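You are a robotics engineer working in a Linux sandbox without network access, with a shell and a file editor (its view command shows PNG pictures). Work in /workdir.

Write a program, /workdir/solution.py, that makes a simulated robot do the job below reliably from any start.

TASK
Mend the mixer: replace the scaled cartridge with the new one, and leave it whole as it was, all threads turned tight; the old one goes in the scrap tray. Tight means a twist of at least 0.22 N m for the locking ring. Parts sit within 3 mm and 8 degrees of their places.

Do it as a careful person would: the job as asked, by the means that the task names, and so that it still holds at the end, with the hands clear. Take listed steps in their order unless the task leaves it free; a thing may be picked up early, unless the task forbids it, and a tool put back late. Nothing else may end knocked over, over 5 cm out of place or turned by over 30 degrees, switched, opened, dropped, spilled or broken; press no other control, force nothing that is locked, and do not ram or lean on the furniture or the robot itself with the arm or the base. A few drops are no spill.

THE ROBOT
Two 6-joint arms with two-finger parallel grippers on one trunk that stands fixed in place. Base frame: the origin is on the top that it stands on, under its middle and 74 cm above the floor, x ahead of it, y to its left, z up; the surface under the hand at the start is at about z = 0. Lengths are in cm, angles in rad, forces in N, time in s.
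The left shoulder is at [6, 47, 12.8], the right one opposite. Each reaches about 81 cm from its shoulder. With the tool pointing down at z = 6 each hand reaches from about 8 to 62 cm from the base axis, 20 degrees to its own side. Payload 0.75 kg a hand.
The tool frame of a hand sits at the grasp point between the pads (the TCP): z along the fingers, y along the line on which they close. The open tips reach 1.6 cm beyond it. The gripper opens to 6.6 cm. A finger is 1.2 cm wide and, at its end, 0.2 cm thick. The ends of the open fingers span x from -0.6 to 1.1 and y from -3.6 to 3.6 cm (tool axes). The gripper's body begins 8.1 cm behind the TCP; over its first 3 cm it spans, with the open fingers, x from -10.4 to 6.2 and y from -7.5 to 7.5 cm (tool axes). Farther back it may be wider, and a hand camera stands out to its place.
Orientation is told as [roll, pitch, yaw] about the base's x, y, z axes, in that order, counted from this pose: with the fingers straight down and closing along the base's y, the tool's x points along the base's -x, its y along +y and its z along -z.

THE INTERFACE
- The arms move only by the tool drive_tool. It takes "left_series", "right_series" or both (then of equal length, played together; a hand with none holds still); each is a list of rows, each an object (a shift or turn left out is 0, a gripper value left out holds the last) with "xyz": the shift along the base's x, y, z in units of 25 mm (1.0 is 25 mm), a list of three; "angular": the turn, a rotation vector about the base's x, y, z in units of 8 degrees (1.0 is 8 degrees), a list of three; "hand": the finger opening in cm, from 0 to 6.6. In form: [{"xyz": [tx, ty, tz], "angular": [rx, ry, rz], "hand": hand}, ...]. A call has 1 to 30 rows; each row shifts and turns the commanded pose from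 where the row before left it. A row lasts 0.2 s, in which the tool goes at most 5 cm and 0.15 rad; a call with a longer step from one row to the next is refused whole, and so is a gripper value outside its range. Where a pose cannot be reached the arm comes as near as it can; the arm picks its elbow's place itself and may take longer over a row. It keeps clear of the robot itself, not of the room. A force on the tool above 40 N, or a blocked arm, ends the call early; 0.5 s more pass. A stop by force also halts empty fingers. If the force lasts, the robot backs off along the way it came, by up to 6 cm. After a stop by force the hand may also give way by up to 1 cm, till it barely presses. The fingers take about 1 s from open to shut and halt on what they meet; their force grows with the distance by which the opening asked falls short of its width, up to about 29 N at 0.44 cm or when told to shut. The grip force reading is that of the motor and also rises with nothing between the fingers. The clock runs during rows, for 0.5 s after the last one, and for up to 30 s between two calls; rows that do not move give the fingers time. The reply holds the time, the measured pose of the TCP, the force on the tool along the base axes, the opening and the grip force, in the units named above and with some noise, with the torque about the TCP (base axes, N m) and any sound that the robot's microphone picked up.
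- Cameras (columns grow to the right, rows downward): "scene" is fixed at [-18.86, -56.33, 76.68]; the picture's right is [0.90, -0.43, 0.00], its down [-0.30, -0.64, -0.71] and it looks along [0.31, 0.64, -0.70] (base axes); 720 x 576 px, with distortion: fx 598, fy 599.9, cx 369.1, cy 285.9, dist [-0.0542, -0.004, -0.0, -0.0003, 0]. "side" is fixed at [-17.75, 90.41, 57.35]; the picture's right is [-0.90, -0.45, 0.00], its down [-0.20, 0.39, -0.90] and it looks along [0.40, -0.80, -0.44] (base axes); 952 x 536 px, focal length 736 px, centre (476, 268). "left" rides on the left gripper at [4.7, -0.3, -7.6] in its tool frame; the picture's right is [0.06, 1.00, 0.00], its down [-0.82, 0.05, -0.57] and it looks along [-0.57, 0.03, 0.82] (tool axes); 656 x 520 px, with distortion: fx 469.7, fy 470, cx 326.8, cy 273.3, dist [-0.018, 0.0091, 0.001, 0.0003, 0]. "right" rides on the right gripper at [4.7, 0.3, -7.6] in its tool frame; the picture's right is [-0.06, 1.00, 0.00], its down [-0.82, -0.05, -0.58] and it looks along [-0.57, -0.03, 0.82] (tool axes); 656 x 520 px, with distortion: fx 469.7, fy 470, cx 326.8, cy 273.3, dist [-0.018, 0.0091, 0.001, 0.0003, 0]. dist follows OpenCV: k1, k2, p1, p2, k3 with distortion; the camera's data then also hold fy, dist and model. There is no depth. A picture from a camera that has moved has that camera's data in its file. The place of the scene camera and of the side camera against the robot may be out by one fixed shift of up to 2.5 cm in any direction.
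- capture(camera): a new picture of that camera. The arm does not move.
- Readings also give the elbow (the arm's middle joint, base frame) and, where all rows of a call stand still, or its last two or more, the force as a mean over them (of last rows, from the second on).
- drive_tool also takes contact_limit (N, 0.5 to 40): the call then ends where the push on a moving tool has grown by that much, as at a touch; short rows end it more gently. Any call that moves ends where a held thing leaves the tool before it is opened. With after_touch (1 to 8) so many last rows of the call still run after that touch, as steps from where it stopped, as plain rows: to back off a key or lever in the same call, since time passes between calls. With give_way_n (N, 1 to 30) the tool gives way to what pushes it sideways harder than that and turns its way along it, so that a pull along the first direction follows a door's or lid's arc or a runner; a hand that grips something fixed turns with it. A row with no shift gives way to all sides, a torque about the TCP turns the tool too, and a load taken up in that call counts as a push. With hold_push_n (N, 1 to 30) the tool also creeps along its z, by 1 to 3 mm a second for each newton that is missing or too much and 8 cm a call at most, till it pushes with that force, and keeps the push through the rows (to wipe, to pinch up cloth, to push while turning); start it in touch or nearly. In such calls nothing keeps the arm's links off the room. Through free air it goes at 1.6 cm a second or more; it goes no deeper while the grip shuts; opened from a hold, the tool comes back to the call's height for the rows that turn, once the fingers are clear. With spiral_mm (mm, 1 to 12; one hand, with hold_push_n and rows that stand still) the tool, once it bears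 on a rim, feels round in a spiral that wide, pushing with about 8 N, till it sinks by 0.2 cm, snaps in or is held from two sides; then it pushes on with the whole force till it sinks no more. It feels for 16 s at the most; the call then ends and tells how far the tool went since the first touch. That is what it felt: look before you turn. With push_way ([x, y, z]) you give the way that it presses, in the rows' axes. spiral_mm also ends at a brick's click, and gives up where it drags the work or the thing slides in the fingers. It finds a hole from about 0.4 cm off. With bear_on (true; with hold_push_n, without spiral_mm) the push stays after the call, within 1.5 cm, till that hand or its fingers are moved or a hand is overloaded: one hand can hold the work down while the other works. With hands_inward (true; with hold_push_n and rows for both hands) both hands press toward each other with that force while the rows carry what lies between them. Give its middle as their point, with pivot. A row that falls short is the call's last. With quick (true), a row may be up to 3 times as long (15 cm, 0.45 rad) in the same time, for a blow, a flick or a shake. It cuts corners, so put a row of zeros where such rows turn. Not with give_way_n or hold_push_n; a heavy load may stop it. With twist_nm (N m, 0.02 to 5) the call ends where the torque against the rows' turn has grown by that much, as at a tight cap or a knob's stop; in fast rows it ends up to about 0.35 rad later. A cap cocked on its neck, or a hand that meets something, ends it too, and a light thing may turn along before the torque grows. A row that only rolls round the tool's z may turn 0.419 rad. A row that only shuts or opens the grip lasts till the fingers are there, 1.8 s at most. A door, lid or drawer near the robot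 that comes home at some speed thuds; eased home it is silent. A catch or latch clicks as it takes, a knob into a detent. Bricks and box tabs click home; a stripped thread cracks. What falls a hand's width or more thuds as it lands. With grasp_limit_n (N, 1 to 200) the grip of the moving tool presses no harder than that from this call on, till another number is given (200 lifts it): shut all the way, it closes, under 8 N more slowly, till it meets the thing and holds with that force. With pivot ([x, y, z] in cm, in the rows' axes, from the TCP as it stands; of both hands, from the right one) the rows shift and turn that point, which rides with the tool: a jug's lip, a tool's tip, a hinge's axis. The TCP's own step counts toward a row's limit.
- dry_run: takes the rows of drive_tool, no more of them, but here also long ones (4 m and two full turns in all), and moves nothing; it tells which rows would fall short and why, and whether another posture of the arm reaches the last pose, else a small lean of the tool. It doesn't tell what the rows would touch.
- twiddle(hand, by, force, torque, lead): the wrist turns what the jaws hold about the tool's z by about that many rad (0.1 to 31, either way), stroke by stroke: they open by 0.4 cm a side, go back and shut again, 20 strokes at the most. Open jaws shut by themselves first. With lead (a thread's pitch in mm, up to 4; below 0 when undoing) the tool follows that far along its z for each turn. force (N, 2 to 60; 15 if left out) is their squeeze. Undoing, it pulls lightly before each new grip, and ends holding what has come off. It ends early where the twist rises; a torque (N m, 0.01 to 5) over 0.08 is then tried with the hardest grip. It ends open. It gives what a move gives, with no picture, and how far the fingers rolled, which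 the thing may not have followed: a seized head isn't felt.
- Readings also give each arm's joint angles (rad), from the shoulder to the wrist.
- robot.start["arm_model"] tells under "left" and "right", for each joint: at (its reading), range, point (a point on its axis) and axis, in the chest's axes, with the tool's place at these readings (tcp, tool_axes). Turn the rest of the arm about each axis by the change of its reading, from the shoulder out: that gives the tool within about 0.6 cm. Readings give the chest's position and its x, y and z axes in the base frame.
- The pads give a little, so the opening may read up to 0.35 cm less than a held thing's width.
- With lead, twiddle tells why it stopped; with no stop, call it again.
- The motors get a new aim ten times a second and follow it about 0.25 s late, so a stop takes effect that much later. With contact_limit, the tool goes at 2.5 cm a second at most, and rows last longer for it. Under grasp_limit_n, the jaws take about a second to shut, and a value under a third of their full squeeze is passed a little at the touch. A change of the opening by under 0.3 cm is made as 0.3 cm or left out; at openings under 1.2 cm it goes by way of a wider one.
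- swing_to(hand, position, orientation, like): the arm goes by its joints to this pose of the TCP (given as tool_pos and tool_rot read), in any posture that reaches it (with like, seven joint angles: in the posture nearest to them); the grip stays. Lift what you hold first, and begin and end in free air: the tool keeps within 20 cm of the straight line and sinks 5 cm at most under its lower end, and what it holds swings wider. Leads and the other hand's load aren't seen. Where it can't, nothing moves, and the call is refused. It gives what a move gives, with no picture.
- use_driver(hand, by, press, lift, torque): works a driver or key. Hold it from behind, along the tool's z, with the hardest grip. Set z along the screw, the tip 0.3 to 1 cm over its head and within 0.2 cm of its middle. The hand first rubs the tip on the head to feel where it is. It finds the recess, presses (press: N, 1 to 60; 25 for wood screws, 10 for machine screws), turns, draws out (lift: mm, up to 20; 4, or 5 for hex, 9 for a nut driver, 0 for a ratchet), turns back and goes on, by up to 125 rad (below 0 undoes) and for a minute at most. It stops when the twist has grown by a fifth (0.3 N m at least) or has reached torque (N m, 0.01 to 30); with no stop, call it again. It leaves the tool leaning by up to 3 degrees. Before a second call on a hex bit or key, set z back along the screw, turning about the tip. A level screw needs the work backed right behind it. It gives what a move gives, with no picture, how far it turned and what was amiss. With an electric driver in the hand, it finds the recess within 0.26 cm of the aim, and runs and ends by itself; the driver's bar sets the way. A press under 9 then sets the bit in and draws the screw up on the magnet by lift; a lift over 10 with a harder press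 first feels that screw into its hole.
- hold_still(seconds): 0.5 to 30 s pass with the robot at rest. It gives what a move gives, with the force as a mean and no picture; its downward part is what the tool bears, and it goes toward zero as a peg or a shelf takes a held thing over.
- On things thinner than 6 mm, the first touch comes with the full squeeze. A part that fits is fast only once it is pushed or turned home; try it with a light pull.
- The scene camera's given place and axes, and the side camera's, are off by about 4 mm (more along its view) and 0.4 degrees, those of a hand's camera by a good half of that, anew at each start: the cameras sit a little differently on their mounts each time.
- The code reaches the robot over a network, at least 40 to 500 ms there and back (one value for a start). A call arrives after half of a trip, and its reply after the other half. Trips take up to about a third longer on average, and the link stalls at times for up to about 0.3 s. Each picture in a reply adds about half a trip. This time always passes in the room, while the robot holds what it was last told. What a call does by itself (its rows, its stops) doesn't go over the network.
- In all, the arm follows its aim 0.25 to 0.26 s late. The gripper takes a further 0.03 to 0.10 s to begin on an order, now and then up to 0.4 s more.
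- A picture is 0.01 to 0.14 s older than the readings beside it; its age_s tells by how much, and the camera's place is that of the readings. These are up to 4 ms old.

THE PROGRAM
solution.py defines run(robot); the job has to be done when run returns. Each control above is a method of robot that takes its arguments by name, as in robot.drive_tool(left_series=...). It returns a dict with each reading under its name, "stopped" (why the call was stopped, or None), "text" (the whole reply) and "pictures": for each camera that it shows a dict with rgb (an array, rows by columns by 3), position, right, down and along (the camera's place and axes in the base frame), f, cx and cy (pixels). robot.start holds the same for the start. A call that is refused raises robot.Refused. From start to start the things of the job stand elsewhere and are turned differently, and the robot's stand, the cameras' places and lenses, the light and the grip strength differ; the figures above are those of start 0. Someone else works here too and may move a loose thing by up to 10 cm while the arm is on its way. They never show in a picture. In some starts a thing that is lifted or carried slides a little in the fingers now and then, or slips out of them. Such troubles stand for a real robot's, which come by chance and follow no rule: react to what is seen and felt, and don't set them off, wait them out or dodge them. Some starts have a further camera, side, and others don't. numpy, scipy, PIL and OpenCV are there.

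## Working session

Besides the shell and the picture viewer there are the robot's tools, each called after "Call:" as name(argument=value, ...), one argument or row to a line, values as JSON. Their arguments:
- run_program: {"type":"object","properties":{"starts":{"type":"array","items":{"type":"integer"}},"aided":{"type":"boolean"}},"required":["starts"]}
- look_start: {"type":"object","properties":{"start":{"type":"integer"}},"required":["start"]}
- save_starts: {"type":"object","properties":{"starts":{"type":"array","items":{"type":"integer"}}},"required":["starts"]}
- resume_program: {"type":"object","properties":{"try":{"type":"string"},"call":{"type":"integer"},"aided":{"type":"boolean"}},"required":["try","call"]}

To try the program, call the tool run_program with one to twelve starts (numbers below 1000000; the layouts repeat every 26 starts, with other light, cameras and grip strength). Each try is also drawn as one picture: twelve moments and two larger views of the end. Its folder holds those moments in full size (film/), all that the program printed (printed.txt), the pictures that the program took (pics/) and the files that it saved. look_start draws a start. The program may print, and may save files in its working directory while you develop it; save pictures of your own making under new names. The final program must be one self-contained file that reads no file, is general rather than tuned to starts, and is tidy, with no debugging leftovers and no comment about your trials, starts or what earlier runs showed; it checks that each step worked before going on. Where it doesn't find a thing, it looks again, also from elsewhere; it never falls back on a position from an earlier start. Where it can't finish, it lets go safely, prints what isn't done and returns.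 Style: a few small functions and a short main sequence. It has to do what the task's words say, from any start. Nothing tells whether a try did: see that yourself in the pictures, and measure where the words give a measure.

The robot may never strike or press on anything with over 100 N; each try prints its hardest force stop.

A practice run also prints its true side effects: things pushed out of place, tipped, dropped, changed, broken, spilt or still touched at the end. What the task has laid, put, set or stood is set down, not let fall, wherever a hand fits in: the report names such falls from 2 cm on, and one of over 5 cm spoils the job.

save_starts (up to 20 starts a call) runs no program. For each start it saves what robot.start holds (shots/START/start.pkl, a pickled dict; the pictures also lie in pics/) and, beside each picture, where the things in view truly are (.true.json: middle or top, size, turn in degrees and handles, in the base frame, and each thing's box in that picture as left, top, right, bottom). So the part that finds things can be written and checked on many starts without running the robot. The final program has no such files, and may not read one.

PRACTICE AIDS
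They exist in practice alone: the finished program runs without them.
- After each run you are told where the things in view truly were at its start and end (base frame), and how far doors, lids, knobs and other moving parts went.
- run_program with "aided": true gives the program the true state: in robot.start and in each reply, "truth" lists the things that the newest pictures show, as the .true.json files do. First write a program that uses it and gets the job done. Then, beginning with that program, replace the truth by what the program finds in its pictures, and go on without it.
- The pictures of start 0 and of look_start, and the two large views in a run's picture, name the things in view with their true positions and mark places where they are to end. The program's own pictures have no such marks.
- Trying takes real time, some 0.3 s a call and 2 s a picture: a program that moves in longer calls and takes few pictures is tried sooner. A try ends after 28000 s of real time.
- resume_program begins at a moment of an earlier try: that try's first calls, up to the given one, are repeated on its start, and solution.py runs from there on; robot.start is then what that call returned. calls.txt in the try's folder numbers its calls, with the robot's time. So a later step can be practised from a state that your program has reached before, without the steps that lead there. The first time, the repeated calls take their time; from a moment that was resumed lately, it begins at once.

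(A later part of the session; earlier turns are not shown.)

```bash
cd /workdir && cp -r src src_v6 && dev/build.sh; cp dev/sol.py solution.py; cp dev/sol.py solution_v6.py; awk 'length>120' solution.py | head; cat src/a_geometry.py src/b_parts.py src/c_arm.py
```

```text
"""Mends the mixer: takes it apart, swaps its cartridge and puts it together again.

Poses are 4 x 4 matrices, lengths are in cm. Once an arm is calibrated it works in the mixer's
frame: the origin is on the table under the mixer's axis, and the spout points along -x.
"""
from dataclasses import dataclass, replace
from functools import cache
from itertools import product

import cv2
import numpy as np
from numpy.linalg import inv, norm
from scipy.ndimage import (binary_closing, binary_opening, distance_transform_edt, label, map_coordinates,
                           maximum_filter1d)
from scipy.optimize import least_squares
from scipy.spatial.distance import cdist
from scipy.spatial.transform import Rotation

UP, ORIGIN, QUARTER = np.array([0, 0, 1.0]), np.zeros(3), np.pi / 2
DOWNWARD = np.diag([-1.0, 1, -1, 1])


class Trouble(Exception):
    """A step did not work, and may be tried again."""


class Failure(Exception):
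    """The job cannot be finished."""


# ---------------------------------------------------------------- geometry

def pose(at=ORIGIN, turn=ORIGIN):
    """The pose at a place, turned by a rotation vector."""
    T = np.eye(4)
    T[:3, :3], T[:3, 3] = cv2.Rodrigues(np.array(turn, float))[0], at
    return T


def frame(at, axes):
    return pose(at, Rotation.from_matrix(np.transpose(axes)).as_rotvec())


def upright(at, yaw=0.0):
    return pose(at, UP * yaw)


def tool_pose(at, yaw=0.0, lean=0.0):
    """The tool pointing down, but for a lean about the line on which the fingers close."""
    return upright(at, yaw) @ pose(turn=(0, lean, 0)) @ DOWNWARD


def raised(T, by):
    return pose(UP * by) @ T


def turned(T, by):
    return T @ pose(turn=UP * by)


def apply(T, points):
    return np.asarray(points) @ T[:3, :3].T + T[:3, 3]


def yaw_of(T):
    return np.arctan2(-T[0, 1], T[1, 1])


def bearing(way):
    return np.arctan2(way[1], way[0])


def wrapped(angle):
    return (angle + np.pi) % (2 * np.pi) - np.pi


def difference(goal, T):
    """The shift and the rotation vector that lead from T to the goal."""
    return np.r_[goal[:3, 3] - T[:3, 3], Rotation.from_matrix(goal[:3, :3] @ T[:3, :3].T).as_rotvec()]


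def circle(radius, z, count):
    angle = np.linspace(0, 2 * np.pi, count, endpoint=False)
    return np.c_[radius * np.cos(angle), radius * np.sin(angle), np.full(count, z)]


def along_circle(radius, z, gap):
    """Pairs of a point and the way in which the circle runs there."""
    points = circle(radius, z, int(6.3 * radius / gap))
    return np.stack([points, points[:, [1, 0, 2]] * [-1, 1, 0]], 1)


def along_line(start, end, gap):
    count = round(norm(end - start) / gap)
    points = start + (end - start) * (np.arange(count)[:, None] + 0.5) / count
    return np.stack([points, np.tile(end - start, (count, 1))], 1)


def grid(radius, step):
    """A square of points on the table, round the origin."""
    x, y = np.meshgrid(*[np.arange(-radius, radius + step / 2, step)] * 2)
    return np.dstack([x, y, np.zeros_like(x)])


def lattice(*ranges):
    """Points that fill a box."""
    return np.array(list(product(*(np.linspace(low, high, int((high - low) / 2.5) + 2) for low, high in ranges))))


class Shape:
    """A turned body (its radius over its height) with circular rims, attached boxes and round dots."""

    def __init__(self, profile, rims, boxes=(), dots=()):
        self.profile, self.rims, self.boxes, self.dots = np.array(profile, float), rims, np.array(boxes, float), dots
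        self.radius, self.height = self.profile.max(0)
        self.middle = UP * self.height / 2

    def radius_at(self, z):
        return np.interp(z, self.profile[:, 1], self.profile[:, 0], left=0, right=0)

    def resting(self, T):
        """The pose, turned like T, in which the body lies on the table over the origin."""
        T = pose(-apply(T, self.middle)) @ T
        return raised(T, -min(apply(T, circle(radius, z, 24))[:, 2].min() for radius, z in self.profile))

    def hides(self, points, eye):
        """Whether the body is in the way between each of these points and the eye."""
        way = eye - points
        X = points + way / norm(way, axis=1, keepdims=True) * np.geomspace(0.08, 9, 36)[:, None, None]
        inside = np.hypot(X[..., 0], X[..., 1]) < self.radius_at(X[..., 2]) - 0.02
        for low, high in self.boxes:
            inside |= ((X > low + 0.01) & (X < high - 0.01)).all(-1)
        return inside.any(0)

    @cache
    def sharp_edges(self, gap):
        """Points, so far apart, on the rims, dots and boxes, each with the way in which its edge runs."""
        edges = [along_circle(radius, z, gap) for radius, z in self.rims]
        edges += [along_circle(0.21, 0, 0.8 * gap) + [centre, ORIGIN] for centre in self.dots]
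        for (low, high), corner, step in product(self.boxes, product((0, 1), repeat=3), np.eye(3)):
            edges.append(along_line(np.where(corner, high, low), np.where(corner + step, high, low), gap))
        return np.vstack(edges)

    def contours(self, eye, gap):
        """The like on the edges where the body curves out of sight."""
        for (r0, z0), (r1, z1) in zip(self.profile, self.profile[1:]):
            graze = (r0 + (r1 - r0) / (z1 - z0) * (eye[2] - z0)) / (np.hypot(*eye[:2]) + 1e-6)
            for side in (-1, 1) if abs(graze) < 1 else ():
                turn = upright(ORIGIN, bearing(eye) + side * np.arccos(graze))
                yield along_line(*apply(turn, [(r0, 0, z0), (r1, 0, z1)]), gap)
        for below, (radius, z), above in zip(self.profile, self.profile[1:], self.profile[2:]):
            ring = along_circle(radius, z, gap)
            facing = [(z1 - z0) * (ring[:, 0, :2] @ eye[:2] / radius - radius) > (r1 - r0) * (eye[2] - z)
                      for (r0, z0), (r1, z1) in ((below, (radius, z)), ((radius, z), above))]
            yield ring[facing[0] != facing[1]]

    def outline(self, eye, gap=0.2):
        """Points on the edges that show from the eye, and the ways in which these edges run."""
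        points, ways = np.vstack([self.sharp_edges(gap), *self.contours(eye, gap)]).swapaxes(0, 1)
        shown = ~self.hides(points, eye)
        return points[shown], ways[shown] / norm(ways[shown], axis=1, keepdims=True)

    def moved(self, T, move):
        """T after a shift and a turn about the body's middle, both in its own axes."""
        return T @ pose(self.middle + move[:3], move[3:]) @ pose(-self.middle)
# ---------------------------------------------------------------- the parts

BLOCK = (6.03, 7.04, 2.75)  # half length, half width and height of the mixer's wooden foot
DOTS = np.array([[-0.8, 0.4, 2.31], [-0.8, -0.4, 2.31]])  # red and blue, on the handle
PITCH = 0.15  # of the locking ring's thread
TIGHT = 0.22  # the least twist that it needs, in N m

# Weights of a pixel's shares of red, green and blue, whose sum passes 1 where that colour shows.
RED, BRASS, BROWN, BLUE, YELLOW = np.array([[7, -7, 0], [0, 8, -8], [11, 0, -11], [-14, 0, 14], [2.5, 2.5, -5]])


@dataclass(eq=False)
class Part:
    name: str
    shape: Shape
    colour: np.ndarray
    seat: float  # height of its foot on the mixer
    mouth: float  # height of its foot where it meets what guides it
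    grip: float  # height of the TCP over its foot
    width: float  # the opening that reads in a firm grip
    pose: np.ndarray = None
    fallen: bool = False  # it slipped out, and has not been seen since
    placed: bool = False  # it was felt to go home or, as scrap, to stand in the tray
    misses: tuple = ()  # where the hand has reached for it in vain

    def __post_init__(self):
        self.pose = pose(UP * self.seat) if self.pose is None else self.pose

    @property
    def middle(self):
        return apply(self.pose, self.shape.middle)

    @property
    def mounted(self):
        return norm(self.middle[:2]) < 3 and self.middle[2] > 9

    @property
    def standing(self):
        return self.pose[2, 2] > 0.7

    @property
    def lying(self):
        return abs(self.pose[2, 2]) <= 0.7


BARREL = Shape([(1.27, 0), (1.27, 3.2), (0.88, 3.21), (0.88, 4.83), (0.83, 4.93)],
               [(1.27, 0), (1.27, 3.2), (0.88, 3.2), (0.83, 4.93)])
STEM, LUG = [(-0.38, -0.38, 4.93), (0.38, 0.38, 6.6)], [(-1.55, -0.2, 1.5), (-1.27, 0.2, 2)]
CARTRIDGE = Shape(BARREL.profile, BARREL.rims, [STEM, LUG])
LEVER = Shape([(2, 0), (2, 1.86), (1.71, 2.3)], [(2, 0), (2, 1.86), (1.71, 2.3)],
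              [[(-8, -0.99, 1.58), (-1.7, 0.99, 1.97)], [(-7.87, -0.86, 1.7), (-1.67, 0.86, 2.09)],
               [(-0.45, -0.45, 0), (0.45, 0.45, 1)]], DOTS)
DOME = Shape([(2.31, 0), (2.31, 3.15), (2.25, 3.55), (1.98, 4), (1.53, 4.42)], [(1.44, 4.42), (2.31, 0), (2.15, 0)])
COLLAR = Shape([(1.335, 0), (1.335, 0.93)], [(1.335, 0), (0.92, 0), (1.335, 0.93), (0.92, 0.93)])
NUT = Shape([(1.98, 0), (1.98, 2.68), (1.89, 2.83)], [(1.98, 0), (1.62, 0), (1.89, 2.83), (0.98, 2.83)])

HANDLE = Part("handle", LEVER, None, 15.3, 16.8, 2.2, 3.9)
SHROUD = Part("shroud", DOME, None, 10.8, 14.0, 2.8, 4.42)
LIMITER = Part("heat limiter", COLLAR, RED, 14.0, 15.15, 1.85, 2.55)
RING = Part("locking ring", NUT, BRASS, 11.2, 12.7, 2.4, 3.88)
OLD = Part("scaled cartridge", CARTRIDGE, BROWN, 10.2, 12.25, 5.15, 1.65)
NEW = Part("new cartridge", CARTRIDGE, BLUE, 10.2, 12.25, 5.15, 1.65)
PARTS = (HANDLE, SHROUD, LIMITER, RING, OLD, NEW)
# ---------------------------------------------------------------- the arms

JOINTS = [0, 1, 3, 4, 5, 6]
ROLL_RANGE = 2.85
LOWEST, HIGHEST = np.array([[-2.9, -1.7, 0.1, -1.6, 0.35, -ROLL_RANGE], [2.9, 1.15, 2.55, 1.6, 2.1, ROLL_RANGE]])
FOLD = 3.83  # of the elbow and the wrist together, beyond which the hand meets its own arm
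REACH = 58.5  # from the shoulder to the wrist
WRIST = 20  # from there to the TCP
MAST = (-4, 0, 0)  # where the robot's own mast stands, at the height of the hands
OPEN = 6.6


def rows_for(step):
    """The rows of drive_tool for a shift and a turn."""
    count = int(norm(step[3:]) / 0.145) + 1
    xyz, angular = step[:3] / 2.5 / count, np.degrees(step[3:]) / 8 / count
    return [dict(xyz=list(xyz), angular=list(angular)) for _ in range(count)]


class Arm:
    """Kinematics, calibration and plain motions of one arm."""

    def __init__(self, robot, side):
        self.robot, self.side = robot, side
        model, chest = robot.start["arm_model"][side], robot.start["chest position"]
        self.zero, points, axes = (np.array(model[key], float)[JOINTS] for key in ("at", "point", "axis"))
        self.points, self.axes = points + chest, axes / norm(axes, axis=1, keepdims=True)
        self.rest = frame(np.add(model["tcp"], chest), model["tool_axes"])
        self.error = np.zeros(15)  # of the joints, of the camera's mount, and the place of the base
        self.load = self.held = None  # the part in the fingers, and its pose in the tool's frame
        self.sounds, self.opening = "", OPEN
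        self.read(robot.start)
        self.aim = self.q  # the joint angles last commanded
        self.lens = robot.start["pictures"][side]
        self.mount = inv(self.forward(self.q)[0]) @ camera_pose(self.lens)

    def forward(self, q):
        """The tool's pose in the base frame and the Jacobian, both by the nominal model."""
        T, points, axes = np.eye(4), [], []
        for point, axis, angle in zip(self.points, self.axes, q - self.zero):
            points.append(apply(T, point))
            axes.append(T[:3, :3] @ axis)
            T = T @ pose(point, axis * angle) @ pose(-point)
        T = T @ self.rest
        return T, np.c_[np.cross(axes, T[:3, 3] - points), axes].T

    def inverse(self, goal, q):
        for _ in range(80):
            T, jacobian = self.forward(q)
            step = np.linalg.solve(jacobian, difference(goal, T))
            q = q + step * min(1, 0.2 / (abs(step[:5]).max() + 1e-12))
            if abs(step).max() < 1e-5:
                return np.r_[q[:5], wrapped(q[5])]
        raise Trouble(f"the {self.side} arm does not reach {goal[:3, 3].round()}")

    @property
    def base(self):
        return upright(np.r_[self.error[12:14], 0], self.error[14])

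    @property
    def shoulder(self):
        return apply(self.base, self.points[1])

    @property
    def tool(self):
        return self.tool_at(self.q)

    def tool_at(self, q):
        return self.base @ self.forward(q + self.error[:6])[0]

    def joints_for(self, goal):
        q = self.inverse(inv(self.base) @ goal, self.q + self.error[:6]) - self.error[:6]
        return np.r_[q[:5], wrapped(q[5])]

    def stretch(self, goal):
        """How far the wrist is from the shoulder in this pose."""
        wrist = apply(goal @ inv(self.rest), self.points[4])
        return norm(wrist - self.shoulder)

    def ceiling(self, at):
        """How high the TCP gets over this place, with the tool pointing down."""
        span = norm((at - self.shoulder)[:2])
        return self.shoulder[2] - WRIST + np.sqrt(max(REACH ** 2 - span ** 2, 0))

    def reaches(self, goal):
        try:
            q = self.joints_for(goal) if self.stretch(goal) < REACH else HIGHEST
        except Trouble:
            return False
        return ((LOWEST < q) & (q < HIGHEST)).all() and q[2] + q[4] < FOLD

    def covers(self, at):
        """Whether the hand can work freely over this place."""
        return self.ceiling(at) > 12 and norm((at - self.shoulder)[:2]) > 23

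    def read(self, reply):
        """Takes in a reply's readings, and notices a load that has slipped."""
        def get(name):
            return np.array(reply[f"{self.side}_{name}"], float)

        tool = pose(get("tool_pos"), Rotation.from_euler("xyz", get("tool_rot")).as_rotvec()) @ DOWNWARD
        self.q = self.inverse(tool, get("joint angles")[JOINTS])
        before = self.opening
        self.force, self.twist, self.opening = get("wrist_force"), get("torque")[2], float(get("gripper_width"))
        self.sounds += reply.get("heard") or ""
        self.stopped = reply["stopped"] or "out of reach" in reply["text"]
        if self.stopped:
            self.aim = self.q
        if self.load and self.opening < 0.3:
            part, self.load = self.load, None
            part.pose, part.fallen = upright(self.tool[:3, 3] * [1, 1, 0]), True
            raise Trouble(f"the {part.name} has slipped out of the fingers")
        if self.load and self.opening < before - 0.45:
            self.held = pose(1.5 * UP) @ self.held
            raise Trouble(f"the {self.load.name} has slid down in the fingers")

    def look(self):
        picture = self.robot.capture(camera=self.side)["pictures"][self.side]
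        self.q = self.inverse(camera_pose(picture) @ inv(self.mount), self.q)
        return View(self, picture, self.q, self.opening)

    def preview(self, goal):
        """A view that only tells what would show from a pose."""
        return View(self, self.lens, self.joints_for(goal), self.opening if self.load else OPEN)

    def drive(self, *aims, step=3.0, opening=None, **options):
        """Leads the commanded pose through these joint angles, the TCP going in straight lines."""
        poses = [self.forward(self.aim)[0]]
        for aim in aims:
            start, (end, jacobian), change = poses[-1], self.forward(aim), aim - self.aim
            shift, angle = end[:3, 3] - start[:3, 3], norm(jacobian[3:] @ change)
            count = int(max(norm(shift) / step, angle / 0.12)) + 1
            for share in np.arange(1, count + 1) / count:
                poses.append(self.forward(self.aim + share * change)[0])
                poses[-1][:3, 3] = start[:3, 3] + share * shift
            self.aim = aim
        rows = [row for a, b in zip(poses, poses[1:]) for row in rows_for(difference(b, a))] or [{}]
        if opening is not None:
            rows[0]["hand"] = opening
        for first in range(0, len(rows), 30):
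            self.read(self.robot.drive_tool(**{f"{self.side}_series": rows[first:first + 30]}, **options))
            if self.stopped:
                break
        if abs(self.aim - self.q).max() > 0.15:
            self.aim = self.q

    def move(self, goal):
        """Goes to a pose, leading the command by as much as the soft joints now trail it."""
        self.drive(self.joints_for(goal) + self.aim - self.q)

    def push(self, shift):
        """Only shifts the command: that goes smoothly, and lets the hand give way to what guides it."""
        step = self.forward(self.joints_for(pose(shift) @ self.tool))[0] - self.forward(self.q)[0]
        self.drive(self.inverse(pose(step[:3, 3]) @ self.forward(self.aim)[0], self.aim))

    def steer(self, goal):
        """Corrects what is left to a goal near by."""
        error = difference(goal, self.tool)
        if norm(error[3:]) > 0.02:
            self.move(goal)
        else:
            self.push(error[:3] * [0.7, 0.7, 1])

    def leaning_over(self, T, place):
        """The joint angles, if any, with which a tool that leans like T gets to a place."""
        T = pose(place - T[:3, 3]) @ T
        return [self.joints_for(T)] if T[2, 2] > -0.98 and self.reaches(T) else []

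    def travel(self, goal, opening=None):
        """Goes up, across and down to the goal, round the arm's base and the mast; a load is carried low."""
        start, end = self.tool, self.joints_for(goal)
        places = np.linspace(start[:3, 3], goal[:3, 3], int(norm((goal - start)[:2, 3]) / 3) + 2)
        for place in places:
            for centre, span in ((self.shoulder, 21), (apply(self.base, MAST), 15)):
                outward = (place - centre) * [1, 1, 0]
                place += outward * max(0, span / norm(outward) - 1)
            safe = np.interp(norm(place[:2]), [11, 16], [21.5, 12.5]) if self.load or len(places) < 4 else 24
            place[2] = min(max(place[2], safe), max(self.ceiling(place), 8))
        aims = np.array([self.joints_for(tool_pose(place)) for place in places])
        aims[:, 5] = np.linspace(self.q[5], end[5], len(aims))
        aims = np.vstack([*self.leaning_over(start, places[0]), aims, *self.leaning_over(goal, places[-1]), end])
        self.drive(*aims + self.aim - self.q, opening=opening)
        if norm((goal - self.tool)[:3, 3]) > 2.5:
            raise Trouble(f"the {self.side} arm was held up on its way")

    def settle(self, goal):
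        """Steers onto a goal, but rather stays a little low: on a change of way, friction shifts the hand aside."""
        for _ in range(4):
            x, y, z = (goal - self.tool)[:3, 3]
            if np.hypot(x, y) > 0.12 or not -0.15 < z < 0.3:
                self.steer(raised(goal, -z * (0 < z < 0.3)))

    def descend(self, goal, step=1.0):
        """Steers down the vertical through the goal in short steps; tells whether the way was free."""
        height = self.tool[2, 3] - goal[2, 3]
        for left in np.linspace(height, 0, int(abs(height) / step) + 2)[1:]:
            self.steer(raised(goal, left))
            if self.force[2] > 11:
                return False
        return True

    def lower(self, force):
        """Lowers the hand in small steps till it bears with this force, or something snaps."""
        self.sounds = ""
        for _ in range(40):
            z = self.tool[2, 3]
            self.push(-0.2 * UP)
            if "snap" in self.sounds or self.force[2] > force and self.tool[2, 3] > z - 0.1 or self.force[2] > 28:
                return

    def relieve(self):
        """Eases off till the hand hardly presses."""
        for _ in range(5):
            if self.force[2] > 4:
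                self.push(UP * self.force[2] / 45)

    def grip(self, opening):
        self.drive(opening=opening)

    def swing(self, at, yaw):
        """Goes to a place in the base frame, with the tool pointing down."""
        self.read(self.robot.swing_to(hand=self.side, position=list(at), orientation=[0, 0, yaw]))
        self.aim = self.inverse(tool_pose(at, yaw), self.q)
```

```bash
cd /workdir && cat src/d_vision.py src/e_bench.py
```

```text
# ---------------------------------------------------------------- seeing

SEEN = 0.66  # the least share of a part's outline that shows in a true find
CELLS = grid(60, 0.5)


def camera_pose(picture):
    return frame(picture["position"], [picture[axis] for axis in ("right", "down", "along")])


def cell_of(points):
    """The row and the column of CELLS at these points."""
    x, y, _ = np.moveaxis(np.clip(np.rint(2 * (points - CELLS[0, 0])), 0, len(CELLS) - 1).astype(int), -1, 0)
    return y, x


def sample(image, pixels):
    """The image's values at these pixels, zero outside of it."""
    count = pixels.size // 2
    table = np.resize(pixels.astype(np.float32), (count // 256 + 1, 256, 2))
    values = cv2.remap(image, table, None, cv2.INTER_LINEAR).reshape((-1,) + image.shape[2:])
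    return values[:count].reshape(pixels.shape[:-1] + image.shape[2:])


class View:
    """A picture from a hand's camera, placed by the calibration of its arm."""

    def __init__(self, arm, picture, q, opening):
        self.arm, self.q, self.opening, self.rgb = arm, q, opening, picture["rgb"]
        self.focal = np.array([picture["f"], picture.get("fy", picture["f"])])
        self.centre = np.array([picture["cx"], picture["cy"]])
        self.distortion = np.array(picture.get("dist", np.zeros(5)), float)
        self.place()

    def place(self):
        self.tool = self.arm.tool_at(self.q)
        self.camera = self.tool @ self.arm.mount @ pose(self.arm.error[6:9], self.arm.error[9:12])
        self.eye = self.camera[:3, 3]

    def project(self, points):
        local = (points - self.eye) @ self.camera[:3, :3]
        x, y = np.clip(np.moveaxis(local[..., :2] / np.maximum(local[..., 2:], 1e-6), -1, 0), -1.1, 1.1)
        k1, k2, p1, p2, k3 = self.distortion
        r = x * x + y * y
        scale = 1 + r * (k1 + r * (k2 + r * k3)) + 2 * (p1 * y + p2 * x)
        return np.stack([x * scale + p2 * r, y * scale + p1 * r], -1) * self.focal + self.centre

    def at_height(self, pixels, z):
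        flat = cv2.undistortPoints(((pixels - self.centre) / self.focal)[:, None], np.eye(3), self.distortion)
        rays = np.c_[flat[:, 0], np.ones(len(flat))] @ self.camera[:3, :3].T
        return self.eye + rays * (z - self.eye[2]) / rays[:, 2:]

    def colours(self, blur=1.0):
        return cv2.GaussianBlur(self.rgb.astype(np.float32), (0, 0), blur)

    def tint(self, colour):
        """How strongly each pixel leans to this colour."""
        image = self.colours()
        return image @ np.float32(colour) / (image.sum(2) + 30)

    def shows(self, points):
        """Whether these points are in the picture, and behind neither the fingers nor the mixer."""
        pixels = self.project(points)
        column, row = np.moveaxis(pixels - self.centre, -1, 0)
        between_fingers = (row < -125) | (abs(column) < 21 * self.opening - 10 + 0.35 * np.maximum(0, row + 60))
        shown = between_fingers & ((pixels > 2) & (pixels < np.array(self.rgb.shape[1::-1]) - 3)).all(-1)
        low = shown & (points[..., 2] < 9)
        shown[low] = ~hidden_by_mixer(self, points[low])
        return shown & ((norm(points[..., :2], axis=-1) > 1.6) | (points[..., 2] > OLD.mouth))

    def edges(self, blur):
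        """For each pixel a vector as long as its edge is strong, at twice the angle of that edge."""
        image = cv2.GaussianBlur(np.sqrt(self.rgb.astype(np.float32)), (0, 0), blur)
        gx, gy = (cv2.Sobel(image, -1, *order) * blur for order in ((1, 0), (0, 1)))
        power = (gx * gx + gy * gy).sum(2, keepdims=True)
        return np.dstack([(gy * gy - gx * gx).sum(2), -2 * (gx * gy).sum(2)]) / (power + 1) ** 0.75


def score_of(find):
    """A find is a pose, a score and perhaps the view that showed it."""
    return find[1]


def match(view, edges, shape, T, moves, gap=0.2):
    """For each small move from T: how strong the edges along the outline are, and what share of it they support."""
    points, ways = shape.outline(apply(inv(T), view.eye), gap)
    pixels = view.project(apply(T, points))
    spacing = gap * view.focal[0] / norm(T[:3, 3] - view.eye)
    weights = 1 / np.exp(-(cdist(pixels, pixels) / (0.6 * spacing)) ** 2).sum(1)  # bits that coincide count once
    shown = weights * view.shows(apply(T, points))
    weights = shown / max(shown.sum(), 0.6 * weights.sum())
    run = view.project(apply(T, points + 0.02 * ways)) - pixels
    angle = 2 * np.arctan2(run[:, 1], run[:, 0])
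    turns = Rotation.from_rotvec(moves[:, 3:]).as_matrix().transpose(0, 2, 1)
    moved = apply(T, (points - shape.middle) @ turns + shape.middle + moves[:, None, :3])
    strength = (sample(edges, view.project(moved)) * np.c_[np.cos(angle), np.sin(angle)]).sum(2)
    return strength @ weights, np.clip(strength / 1.3, 0, 1) @ weights


def refine(view, shape, T, shift=0.2, rise=0.2, tilt=0.02, turn=0.06):
    """The pose near T, by about so much, in which the shape fits the picture best, and the share of it that shows."""
    spread = np.array([shift, shift, rise, tilt, tilt, turn if len(shape.boxes) else 0])
    if abs(T[2, 2]) < 0.5:
        spread = np.array([rise, shift, shift, turn, tilt, 5 * spread[5]])
    random, mean, scatter = np.random.default_rng(0), np.zeros(6), np.eye(6)
    for blur, rounds in ((3, 3), (2, 3), (1.2, 6)):
        edges = view.edges(blur)
        for _ in range(rounds):
            tries = random.multivariate_normal(mean, scatter, 400)
            scores, shares = match(view, edges, shape, shape.moved(T, mean * spread), (tries - mean) * spread)
            best = tries[np.argsort(scores - 0.01 * (tries ** 2).sum(1))[-40:]]
            mean, scatter = best.mean(0), 1.3 * np.cov(best.T)
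    return shape.moved(T, mean * spread), shares[scores.argmax()]


def resting_poses(part, by_block):
    """The ways in which a part may stand, lie or, by the block, be propped up; a round one keeps its yaw."""
    shape, yaws = part.shape, np.arange(0, 360, 12)
    if shape is LEVER:
        ways = list(product((0, 180), (0, -40, 30) if by_block else (0,), yaws))
    else:
        ways = [(0, 90, yaw) for yaw in yaws] + [(0, 0, yaw) for yaw in yaws[:8 if shape is CARTRIDGE else 1:2]]
        ways += [(0, 180, 0)] * (shape in (DOME, NUT))
        ways += product((0,), (35, 65) if by_block and shape is CARTRIDGE else (), yaws[::2])
    turns = Rotation.from_euler("xyz", ways, degrees=True).as_rotvec()
    return [shape.resting(upright(ORIGIN, yaw_of(part.pose)) @ pose(turn=turn)) for turn in turns]


def on_table(view, part, places):
    """The likeliest poses of a part that rests on one of these places."""
    shape, edges = part.shape, view.edges(3)
    signs = norm(edges, axis=2) > 0.8 if part.colour is None else view.tint(part.colour) > 1
    middles = places + shape.middle
    apart = sample(distance_transform_edt(~signs).astype(np.float32), view.project(middles))
    likely = view.shows(middles) & (apart < 500 / norm(middles - view.eye, axis=1))
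    places, found = places[likely], []
    patches = np.round(places[:, :2] / 5) @ [1, 1000]
    for group in (places[patches == patch] for patch in np.unique(patches)):
        for rest in resting_poses(part, by_block=norm(group[0]) < 14):
            moves = np.c_[(group - group.mean(0)) @ rest[:3, :3], np.zeros_like(group)]
            scores = np.multiply(*match(view, edges, shape, pose(group.mean(0)) @ rest, moves, 0.4))
            found.append((pose(group[scores.argmax()]) @ rest, scores.max()))
    return [T for T, _ in sorted(found, key=score_of)[-6:]]


def doubt(view, part, T):
    """How much the colours inside its outline speak against a part in this pose, from 0 to 1."""
    body = [circle(0.85 * part.shape.radius_at(z), z, 12) for z in part.shape.height * np.array([0.3, 0.45, 0.6])]
    pixels = view.project(apply(T, body))
    own = part.colour is None or (sample(view.tint(part.colour), pixels) > 1).mean() > 0.15
    foreign = [(sample(view.tint(colour), pixels) > 1.5).mean() for colour in (RED, BRASS) if colour is not part.colour]
    if not own or max(foreign) > 0.3:
        return 1
    if part is SHROUD and abs(T[2, 2]) < 0.5:  # on its side it looks like any corner, but for its sheen
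        wall = [circle(1.8, z, 36) for z in np.linspace(0.5, 4, 8)]
        light = sample(view.colours().min(2), view.project(apply(T, wall))) + 5
        if light.max() < max(220, 1.9 * np.median(light)):
            wooden = np.median(sample(view.tint(BROWN), pixels)) > 1.1
            return 0.25 if wooden or np.median(abs(np.diff(np.log(light[2:6, ::3])))) < 0.06 else 0.1
    return 0


def locate(bench, view, part, near, reach):
    """The pose of a part that rests within reach of a place, and the share of its outline that shows."""
    fits = []
    for T in on_table(view, part, bench.places_for(part, near, reach)):
        propped = 0.1 < abs(T[2, 2]) < 0.95
        fits.append(refine(view, part.shape, T, *(0.3, 0.5, 0.15, 0.12) if propped else (0.2, 0.1, 0.005, 0.12)))
    if norm(near[:2]) < 3:
        fits.append(refine(view, part.shape, pose(UP * part.seat), 0.12, 0.3))
        if score_of(fits[-1]) < SEEN:
            heights = np.arange(part.seat + 0.5, max(part.mouth, 17 * (part.shape is not CARTRIDGE)) + 0.6)
            perched = [refine(view, part.shape, pose(UP * z), 0.3, 0.5, 0.15, 0.3) for z in heights]
            fits += [(T, 0.9 * share) for T, share in perched]
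    fits = [(T, share - doubt(view, part, T)) for T, share in fits if not 6 < T[2, 3] < part.seat - 0.4]
    axis = part.pose[:2, 2]  # of a lying part, whose ends may look alike
    return max(fits, key=lambda fit: fit[1] + 0.04 * fit[0][:2, 2] @ axis, default=(part.pose, 0))


def lug_pose(view, T):
    """The cartridge's pose, known but for quarter turns, if its lug shows in outline."""
    tip = np.array([(-1.46, y, z) for y in np.linspace(-0.3, 0.3, 7) for z in (1.7, 2)])
    root = tip + [0.16, 0, 0]
    for quarter in range(4):
        guess = turned(T, quarter * QUARTER)
        eye = apply(inv(guess), view.eye)
        clear = ~BARREL.hides(root, eye) & ~BARREL.hides(root, 2 * root - eye)
        if (clear & (sample(view.tint(BLUE), view.project(apply(guess, tip))) > 1.2)).sum() > 2:
            return guess
    return None


def hidden_by_mixer(view, points):
    """Whether the mixer's body, spout or lever is in the way between each of these points and the camera."""
    x, y, z = (points[..., None, :] + (view.eye - points)[..., None, :] * np.linspace(0, 1, 60)[:, None]).T
    spout, lever = (x > -11.5) & (z > 5) & (z < 10), (x > -8.6) & (z > 15.4) & HANDLE.mounted
    return ((z < 18) & ((spout | lever) & (x < 0) & (abs(y) < 1.9) | (np.hypot(x, y) < 2.9))).any(0).T


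def tray_depth(view):
    """How far each cell lies inside the scrap tray, as far as that shows."""
    yellow = sample(view.tint(YELLOW), view.project(CELLS + UP * 1.6)) > 1
    regions, count = label(binary_opening(yellow & (norm(CELLS, axis=2) > 9), np.ones((2, 2))))
    depths = [np.zeros(regions.shape)]
    for region in (np.uint8(regions == number) for number in range(1, count + 1)):
        if region.sum() > 100:
            filled = cv2.fillConvexPoly(region, cv2.convexHull(cv2.findNonZero(region)), 1)
            depths.append(distance_transform_edt(filled, 0.5))
    return max(depths, key=np.max)


def find_dots(view, z):
    """The pixels of the handle's red and blue dot, if these show at about this height."""
    red, green, blue = np.moveaxis(view.colours(), 2, 0)
    total = red + green + blue + 30
    blobs = []
    for mask in ((red - np.maximum(green, blue)) / total > 0.17, (blue - red) / total > 0.1):
        _, _, stats, centres = cv2.connectedComponentsWithStats(mask.astype(np.uint8))
        blobs.append(list(zip(centres[1:], stats[1:, 4])))
    for hot, hot_area in blobs[0]:
        for cold, cold_area in blobs[1]:
            pair = np.array([hot, cold])
            sized = all(0.05 < area / norm(hot - cold) ** 2 < 0.6 for area in (hot_area, cold_area))
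            if sized and 0.55 < norm(np.subtract(*view.at_height(pair, z))) < 1.05:
                return pair
    return None


def handle_pose(view, dots, z):
    hot, cold = view.at_height(dots, z)
    return upright((hot + cold) / 2, np.arctan2(cold[0] - hot[0], hot[1] - cold[1])) @ pose(-DOTS.mean(0))


def block_edges(view, reach):
    """Points on the wooden block's outline, the pixels where that edge shows, and its normals there."""
    (a, b, height), along = BLOCK, np.linspace(-0.85, 0.85, 24)[:, None]
    sides = np.array([[a, 0, 0], [-a, 0, 0], [0, b, 0], [0, -b, 0]])
    points = np.vstack([side + along * sides[2 * (side[0] != 0)] + UP * height * (side @ (view.eye - side) < 0)
                        for side in sides])
    outward = np.repeat(0.1 * np.sign(sides), len(along), 0)
    pixels = view.project(points)
    normals = (view.project(points + np.cross(UP, outward)) - pixels)[:, ::-1] * [1, -1]
    normals *= np.sign(np.sum(normals * (view.project(points + outward) - pixels), 1, keepdims=True))
    normals /= norm(normals, axis=1, keepdims=True) + 1e-9
    colours = view.colours(0.8)
    hue = 400 * colours @ np.float32([0.7, 0.3, -1]) / (colours.sum(2) + 30)  # blind to shade, but coarse
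    wood, offsets = hue if reach > 3 else colours @ np.float32([1, 0.3, -1.1]), np.arange(-reach, reach + 0.1, 0.25)
    lines = pixels[:, None] + normals[:, None] * offsets[:, None]
    drop = sample(wood, lines - normals[:, None]) - sample(wood, lines + normals[:, None])
    best = drop.argmax(1)
    pixels = pixels + normals * offsets[best, None]
    lit = sample(colours.mean(2), pixels[:, None] + normals[:, None] * np.arange(-6, 7, 3)[:, None]).min(1) > 35
    good = (drop.max(1) > 8) & (abs(offsets[best]) < reach) & lit & ~hidden_by_mixer(view, points)
    return points[good], pixels[good], normals[good]


def calibrate(arm, views):
    """Fits the errors of the arm and its camera, and the place of the base, to views of the whole mixer."""
    spread = np.r_[[0.035] * 6, [0.2] * 3, [0.005] * 3, 3, 3, 0.1]
    first, points = arm.error.copy(), DOTS + UP * HANDLE.seat
    dots = [find_dots(view, points[0, 2]) for view in views]

    def misfit(error, edges):
        arm.error = error
        errors = [(error - first) / spread]
        for view, pair, edge in zip(views, dots, edges):
            view.place()
            if pair is not None:
                errors.append(1.5 * (view.project(points) - pair).ravel())
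            if edge:
                errors.append(0.5 * np.sum((view.project(edge[0]) - edge[1]) * edge[2], 1))
        return np.concatenate(errors)

    for reach in (0, 30, 15, 6, 3):
        edges = [reach and block_edges(view, reach) for view in views]
        fit = least_squares(misfit, arm.error, args=(edges,), loss="soft_l1", f_scale=1.5, x_scale=spread, max_nfev=15)
        errors = misfit(fit.x, edges)
    if len(errors) < 120 or np.median(abs(errors)) > 0.7:
        raise Failure(f"the {arm.side} camera does not see the mixer well enough to work by")
# ---------------------------------------------------------------- the bench

HAND = np.vstack([lattice((-2, 2), (-7.5, 7.5), (-10.5, -8.1)), lattice((2, 6.2), (-2, 2), (-12, -7.5)),
                  lattice((-10.4, -2), (-2, 2), (-13, -11)), lattice((-3.5, 3.5), (-3.5, 3.5), (-WRIST, -13))])


def gripper(opening):
    """Points in the hand's body and on its fingers, in the tool's frame."""
    edge = np.linspace((0.6, opening / 2 + 0.3, 1.6), (2.8, opening / 2 + 2.7, -5), 7)
    return np.vstack([HAND, *(edge * (x, y, 1) for x, y in product((-1, 1), repeat=2))])


def table_colours(view):
    """The logarithm of the colour that each cell shows, or nan where the view does not get there."""
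    return np.where(view.shows(CELLS)[..., None], np.log(sample(view.colours(1.5), view.project(CELLS)) + 5), np.nan)


def map_table(views, base):
    """Which cells are bare, and how high the fixed things stand, from views all round the mixer."""
    colours = np.ma.masked_invalid([table_colours(view) for view in views])
    light = colours.mean(-1, keepdims=True)
    features = np.ma.concatenate([(colours - light) / 0.04, light / 0.55], -1)
    x, y, _ = np.moveaxis(CELLS, -1, 0)
    ahead, aside, _ = np.moveaxis(apply(inv(base), CELLS), -1, 0)
    usual = np.ma.median(np.ma.median(features, 0)[(np.hypot(x, y) < 28) & (ahead > 0)], 0)
    plain = (abs(features - usual).max(-1) < 1).mean(0)
    bare = binary_opening((plain >= 0.5).filled(False), np.ones((5, 5)))
    yellow = ((colours[..., 0] - colours[..., 2]).mean(0) > 0.7).filled(False)
    block, pole = (abs(x) < BLOCK[0]) & (abs(y) < BLOCK[1]), np.hypot(ahead, aside)
    strange = ~bare & ~plain.mask & (distance_transform_edt(~block & ~yellow) > 4) & (pole > 8) & (ahead > 1)
    large = binary_closing(binary_opening(strange, np.ones((8, 8))), np.ones((13, 13)))
    depth = maximum_filter1d(distance_transform_edt(large, (9, 0.5)), 25, 0)
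    leaflet = large, np.minimum(3 + 1.4 * depth, 27)  # it leans away from the robot
    mast = (abs(aside) < 3.5) & (ahead < 2), 19 - 3.5 * ahead  # the robot's own, which leans back
    things = [mast, leaflet, (np.hypot(x, y) < 2.3, 17), ((x < 0) & (x > -11.5) & (abs(y) < 1.5), 10), (pole < 4.7, 9),
              (block, BLOCK[2]), (~bare, 0)]
    return bare, np.select(*zip(*things), -1)


def park(arm):
    side = np.sign(arm.points[0, 1])
    arm.travel(arm.base @ tool_pose((16, 29 * side, 30), -side * 1.6))


class Bench:
    """The two arms, of which one works while the other is parked, and what stands on the table."""

    def __init__(self, robot):
        self.left, self.right = Arm(robot, "left"), Arm(robot, "right")
        self.arm = self.left
        self.bare = self.height = self.tray = None  # maps over CELLS

    def call(self, arm):
        """Makes this arm the working one."""
        if arm is not self.arm:
            park(self.arm)
            self.arm = arm
        return arm

    def arm_for(self, at, first):
        """The arm that works best at a place; the one named first, if it can."""
        if norm(at[:2]) < 8:
            return self.left
        return first if first.covers(at) else max(self.left, self.right, key=lambda arm: arm.ceiling(at))

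    def owner(self, part):
        """The arm that brings a part to its place."""
        return self.arm_for(self.tray_middle, self.left) if part is OLD else self.left

    @property
    def tray_middle(self):
        return CELLS[self.tray > self.tray.max() - 0.4].mean(0)

    def places_for(self, part, near, reach):
        """Where a part may rest, within reach of a place: on the table, the block or the empty socket."""
        places = (near * [1, 1, 0] + grid(reach, 0.25)).reshape(-1, 3)
        outside = (abs(places) - BLOCK)[:, :2].max(1)
        apart = cdist(places, [other.middle * [1, 1, 0] for other in PARTS if other is not part]).min(1)
        places[:, 2] = np.select([norm(places, axis=1) < 2.3, outside < 0], [OLD.mouth, BLOCK[2]])
        low = (self.height[cell_of(places)] < 6) | (norm(places[:, :2], axis=1) < 12)
        return places[(abs(outside) > 0.9) & (apart > 2) & low]

    def room(self, poses, points, mover=None):
        """The clearance of these points, in each of these poses, from everything but the part that is being moved."""
        height = np.maximum(self.height, np.where(self.tray > 0, 2.8, -1))
        for part in PARTS:
            if part is not mover:
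                top = apply(part.pose, part.shape.outline(apply(inv(part.pose), part.middle + 40 * UP))[0])
                np.maximum.at(height, cell_of(top), top[:, 2])
        free = np.arange(36) > height[..., None]
        field = distance_transform_edt(free, (0.5, 0.5, 1)) - distance_transform_edt(~free, (0.5, 0.5, 1))
        x, y, z = np.moveaxis((np.array([apply(T, points) for T in poses]) - CELLS[0, 0]) * [2, 2, 1], -1, 0)
        return -np.log(np.exp(-3 * map_coordinates(field, [y, x, z], order=1, mode="nearest")).sum(-1)) / 3

    def free_spot(self, part, rest, path):
        """Where a part can rest like this, with room for these tool poses: near the mixer, and in its owner's reach."""
        arm = self.arm
        cells = CELLS[::3, ::3][distance_transform_edt(self.bare, 0.5)[::3, ::3] > 4]
        cells = [cell for cell in cells if arm.covers(cell) and self.owner(part).covers(cell) and norm(cell) < 32]
        spots = np.array([upright(cell, yaw) for cell in cells for yaw in np.radians(np.arange(0, 360, 45))])
        if cells:
            bulk = [apply(T, gripper(OPEN)) for T in path] + [apply(rest, part.shape.outline(40 * UP, 1)[0])]
            at = spots[:, :3, 3]
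            merit = np.minimum(self.room(spots, np.vstack(bulk), part), 2.5) + 0.1 * spots[:, 0, 0]
            merit -= 0.04 * abs(norm(at - arm.shoulder, axis=1) - 38) + 0.03 * norm(at, axis=1)
            merit -= 0.04 * np.maximum(0, -4 - at[:, 0])  # toward the table's rear edge
            for other in PARTS:
                merit -= 0.2 * np.maximum(0, 8 - norm(at - other.middle, axis=1)) * (other is not part)
            for spot in spots[np.argsort(-merit)]:
                if all(arm.reaches(spot @ T) for T in path):
                    return spot
        raise Trouble(f"there is no free place for the {part.name}")


def lookout(arm, yaw, z):
    """A pose from which the hand's camera sees the whole mixer, or None."""
    for back in range(6, 26, 2):
        pitch = np.clip(np.arctan2(back + 4.7, z - 1.4) - 0.62, 0, 0.4)
        T = upright(UP * z, yaw) @ tool_pose((-back, 0, 0), 0, -pitch)
        if arm.stretch(T) < REACH - 1:
            return T if arm.reaches(T) else None
    return None


def views_from(arm, poses):
    views = []
    for T in poses:
        if T is not None:
            arm.move(T)
            views.append(arm.look())
    return views


def find_mixer(arm):
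    """Ties the arm to the mixer's frame, roughly, by the dots on the handle."""
    z = HANDLE.seat + DOTS[0, 2]
    for *at, yaw in ((16, 22, 32, -90), (16, 14, 30, -90), (8, 16, 32, -45), (22, 18, 32, -130), (16, 30, 32, -90)):
        view, = views_from(arm, [tool_pose(at, np.radians(yaw))])
        dots = find_dots(view, z)
        if dots is not None:
            base = inv(handle_pose(view, dots, z))
            arm.error[12:] = base[0, 3], base[1, 3], yaw_of(base)
            return view
    raise Failure("the mixer is nowhere to be seen")


def survey(bench):
    """Calibrates both arms on the mixer, maps the table, and finds the new cartridge and the tray."""
    left, right = bench.left, bench.right
    right.swing((20, -30, 34), 0)
    left.swing((20, 30, 34), 0)
    views = [find_mixer(left)]
    rounds = ((-225, 28), (-180, 22), (-135, 28), (-90, 21), (-45, 27), (0, 22), (45, 25), (90, 22))
    views += views_from(left, [lookout(left, np.radians(yaw), z) for yaw, z in rounds])
    calibrate(left, views + views_from(left, [tool_pose(21 * UP, np.radians(yaw)) for yaw in (70, -20, -110, -200)]))
    views += views_from(left, [tool_pose((-3, 8, 30), np.radians(yaw)) for yaw in (-200, -150, -40, 20, 80)])
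    bench.bare, bench.height = map_table(views, left.base)
    bench.call(right).error[12:] = left.error[12:]
    rounds = ((-35, 26), (-15, 19), (0, 28), (25, 19), (50, 26), (10, 22))
    others = views_from(right, [lookout(right, bearing(-right.shoulder) + np.radians(yaw), z) for yaw, z in rounds])
    calibrate(right, others)
    bench.call(left)
    views += others + [right.look()]
    NEW.pose, _ = max((locate(bench, view, NEW, np.array([0, -8, 0]), 32) for view in views), key=score_of)
    bench.tray = max(map(tray_depth, views), key=np.max)
```

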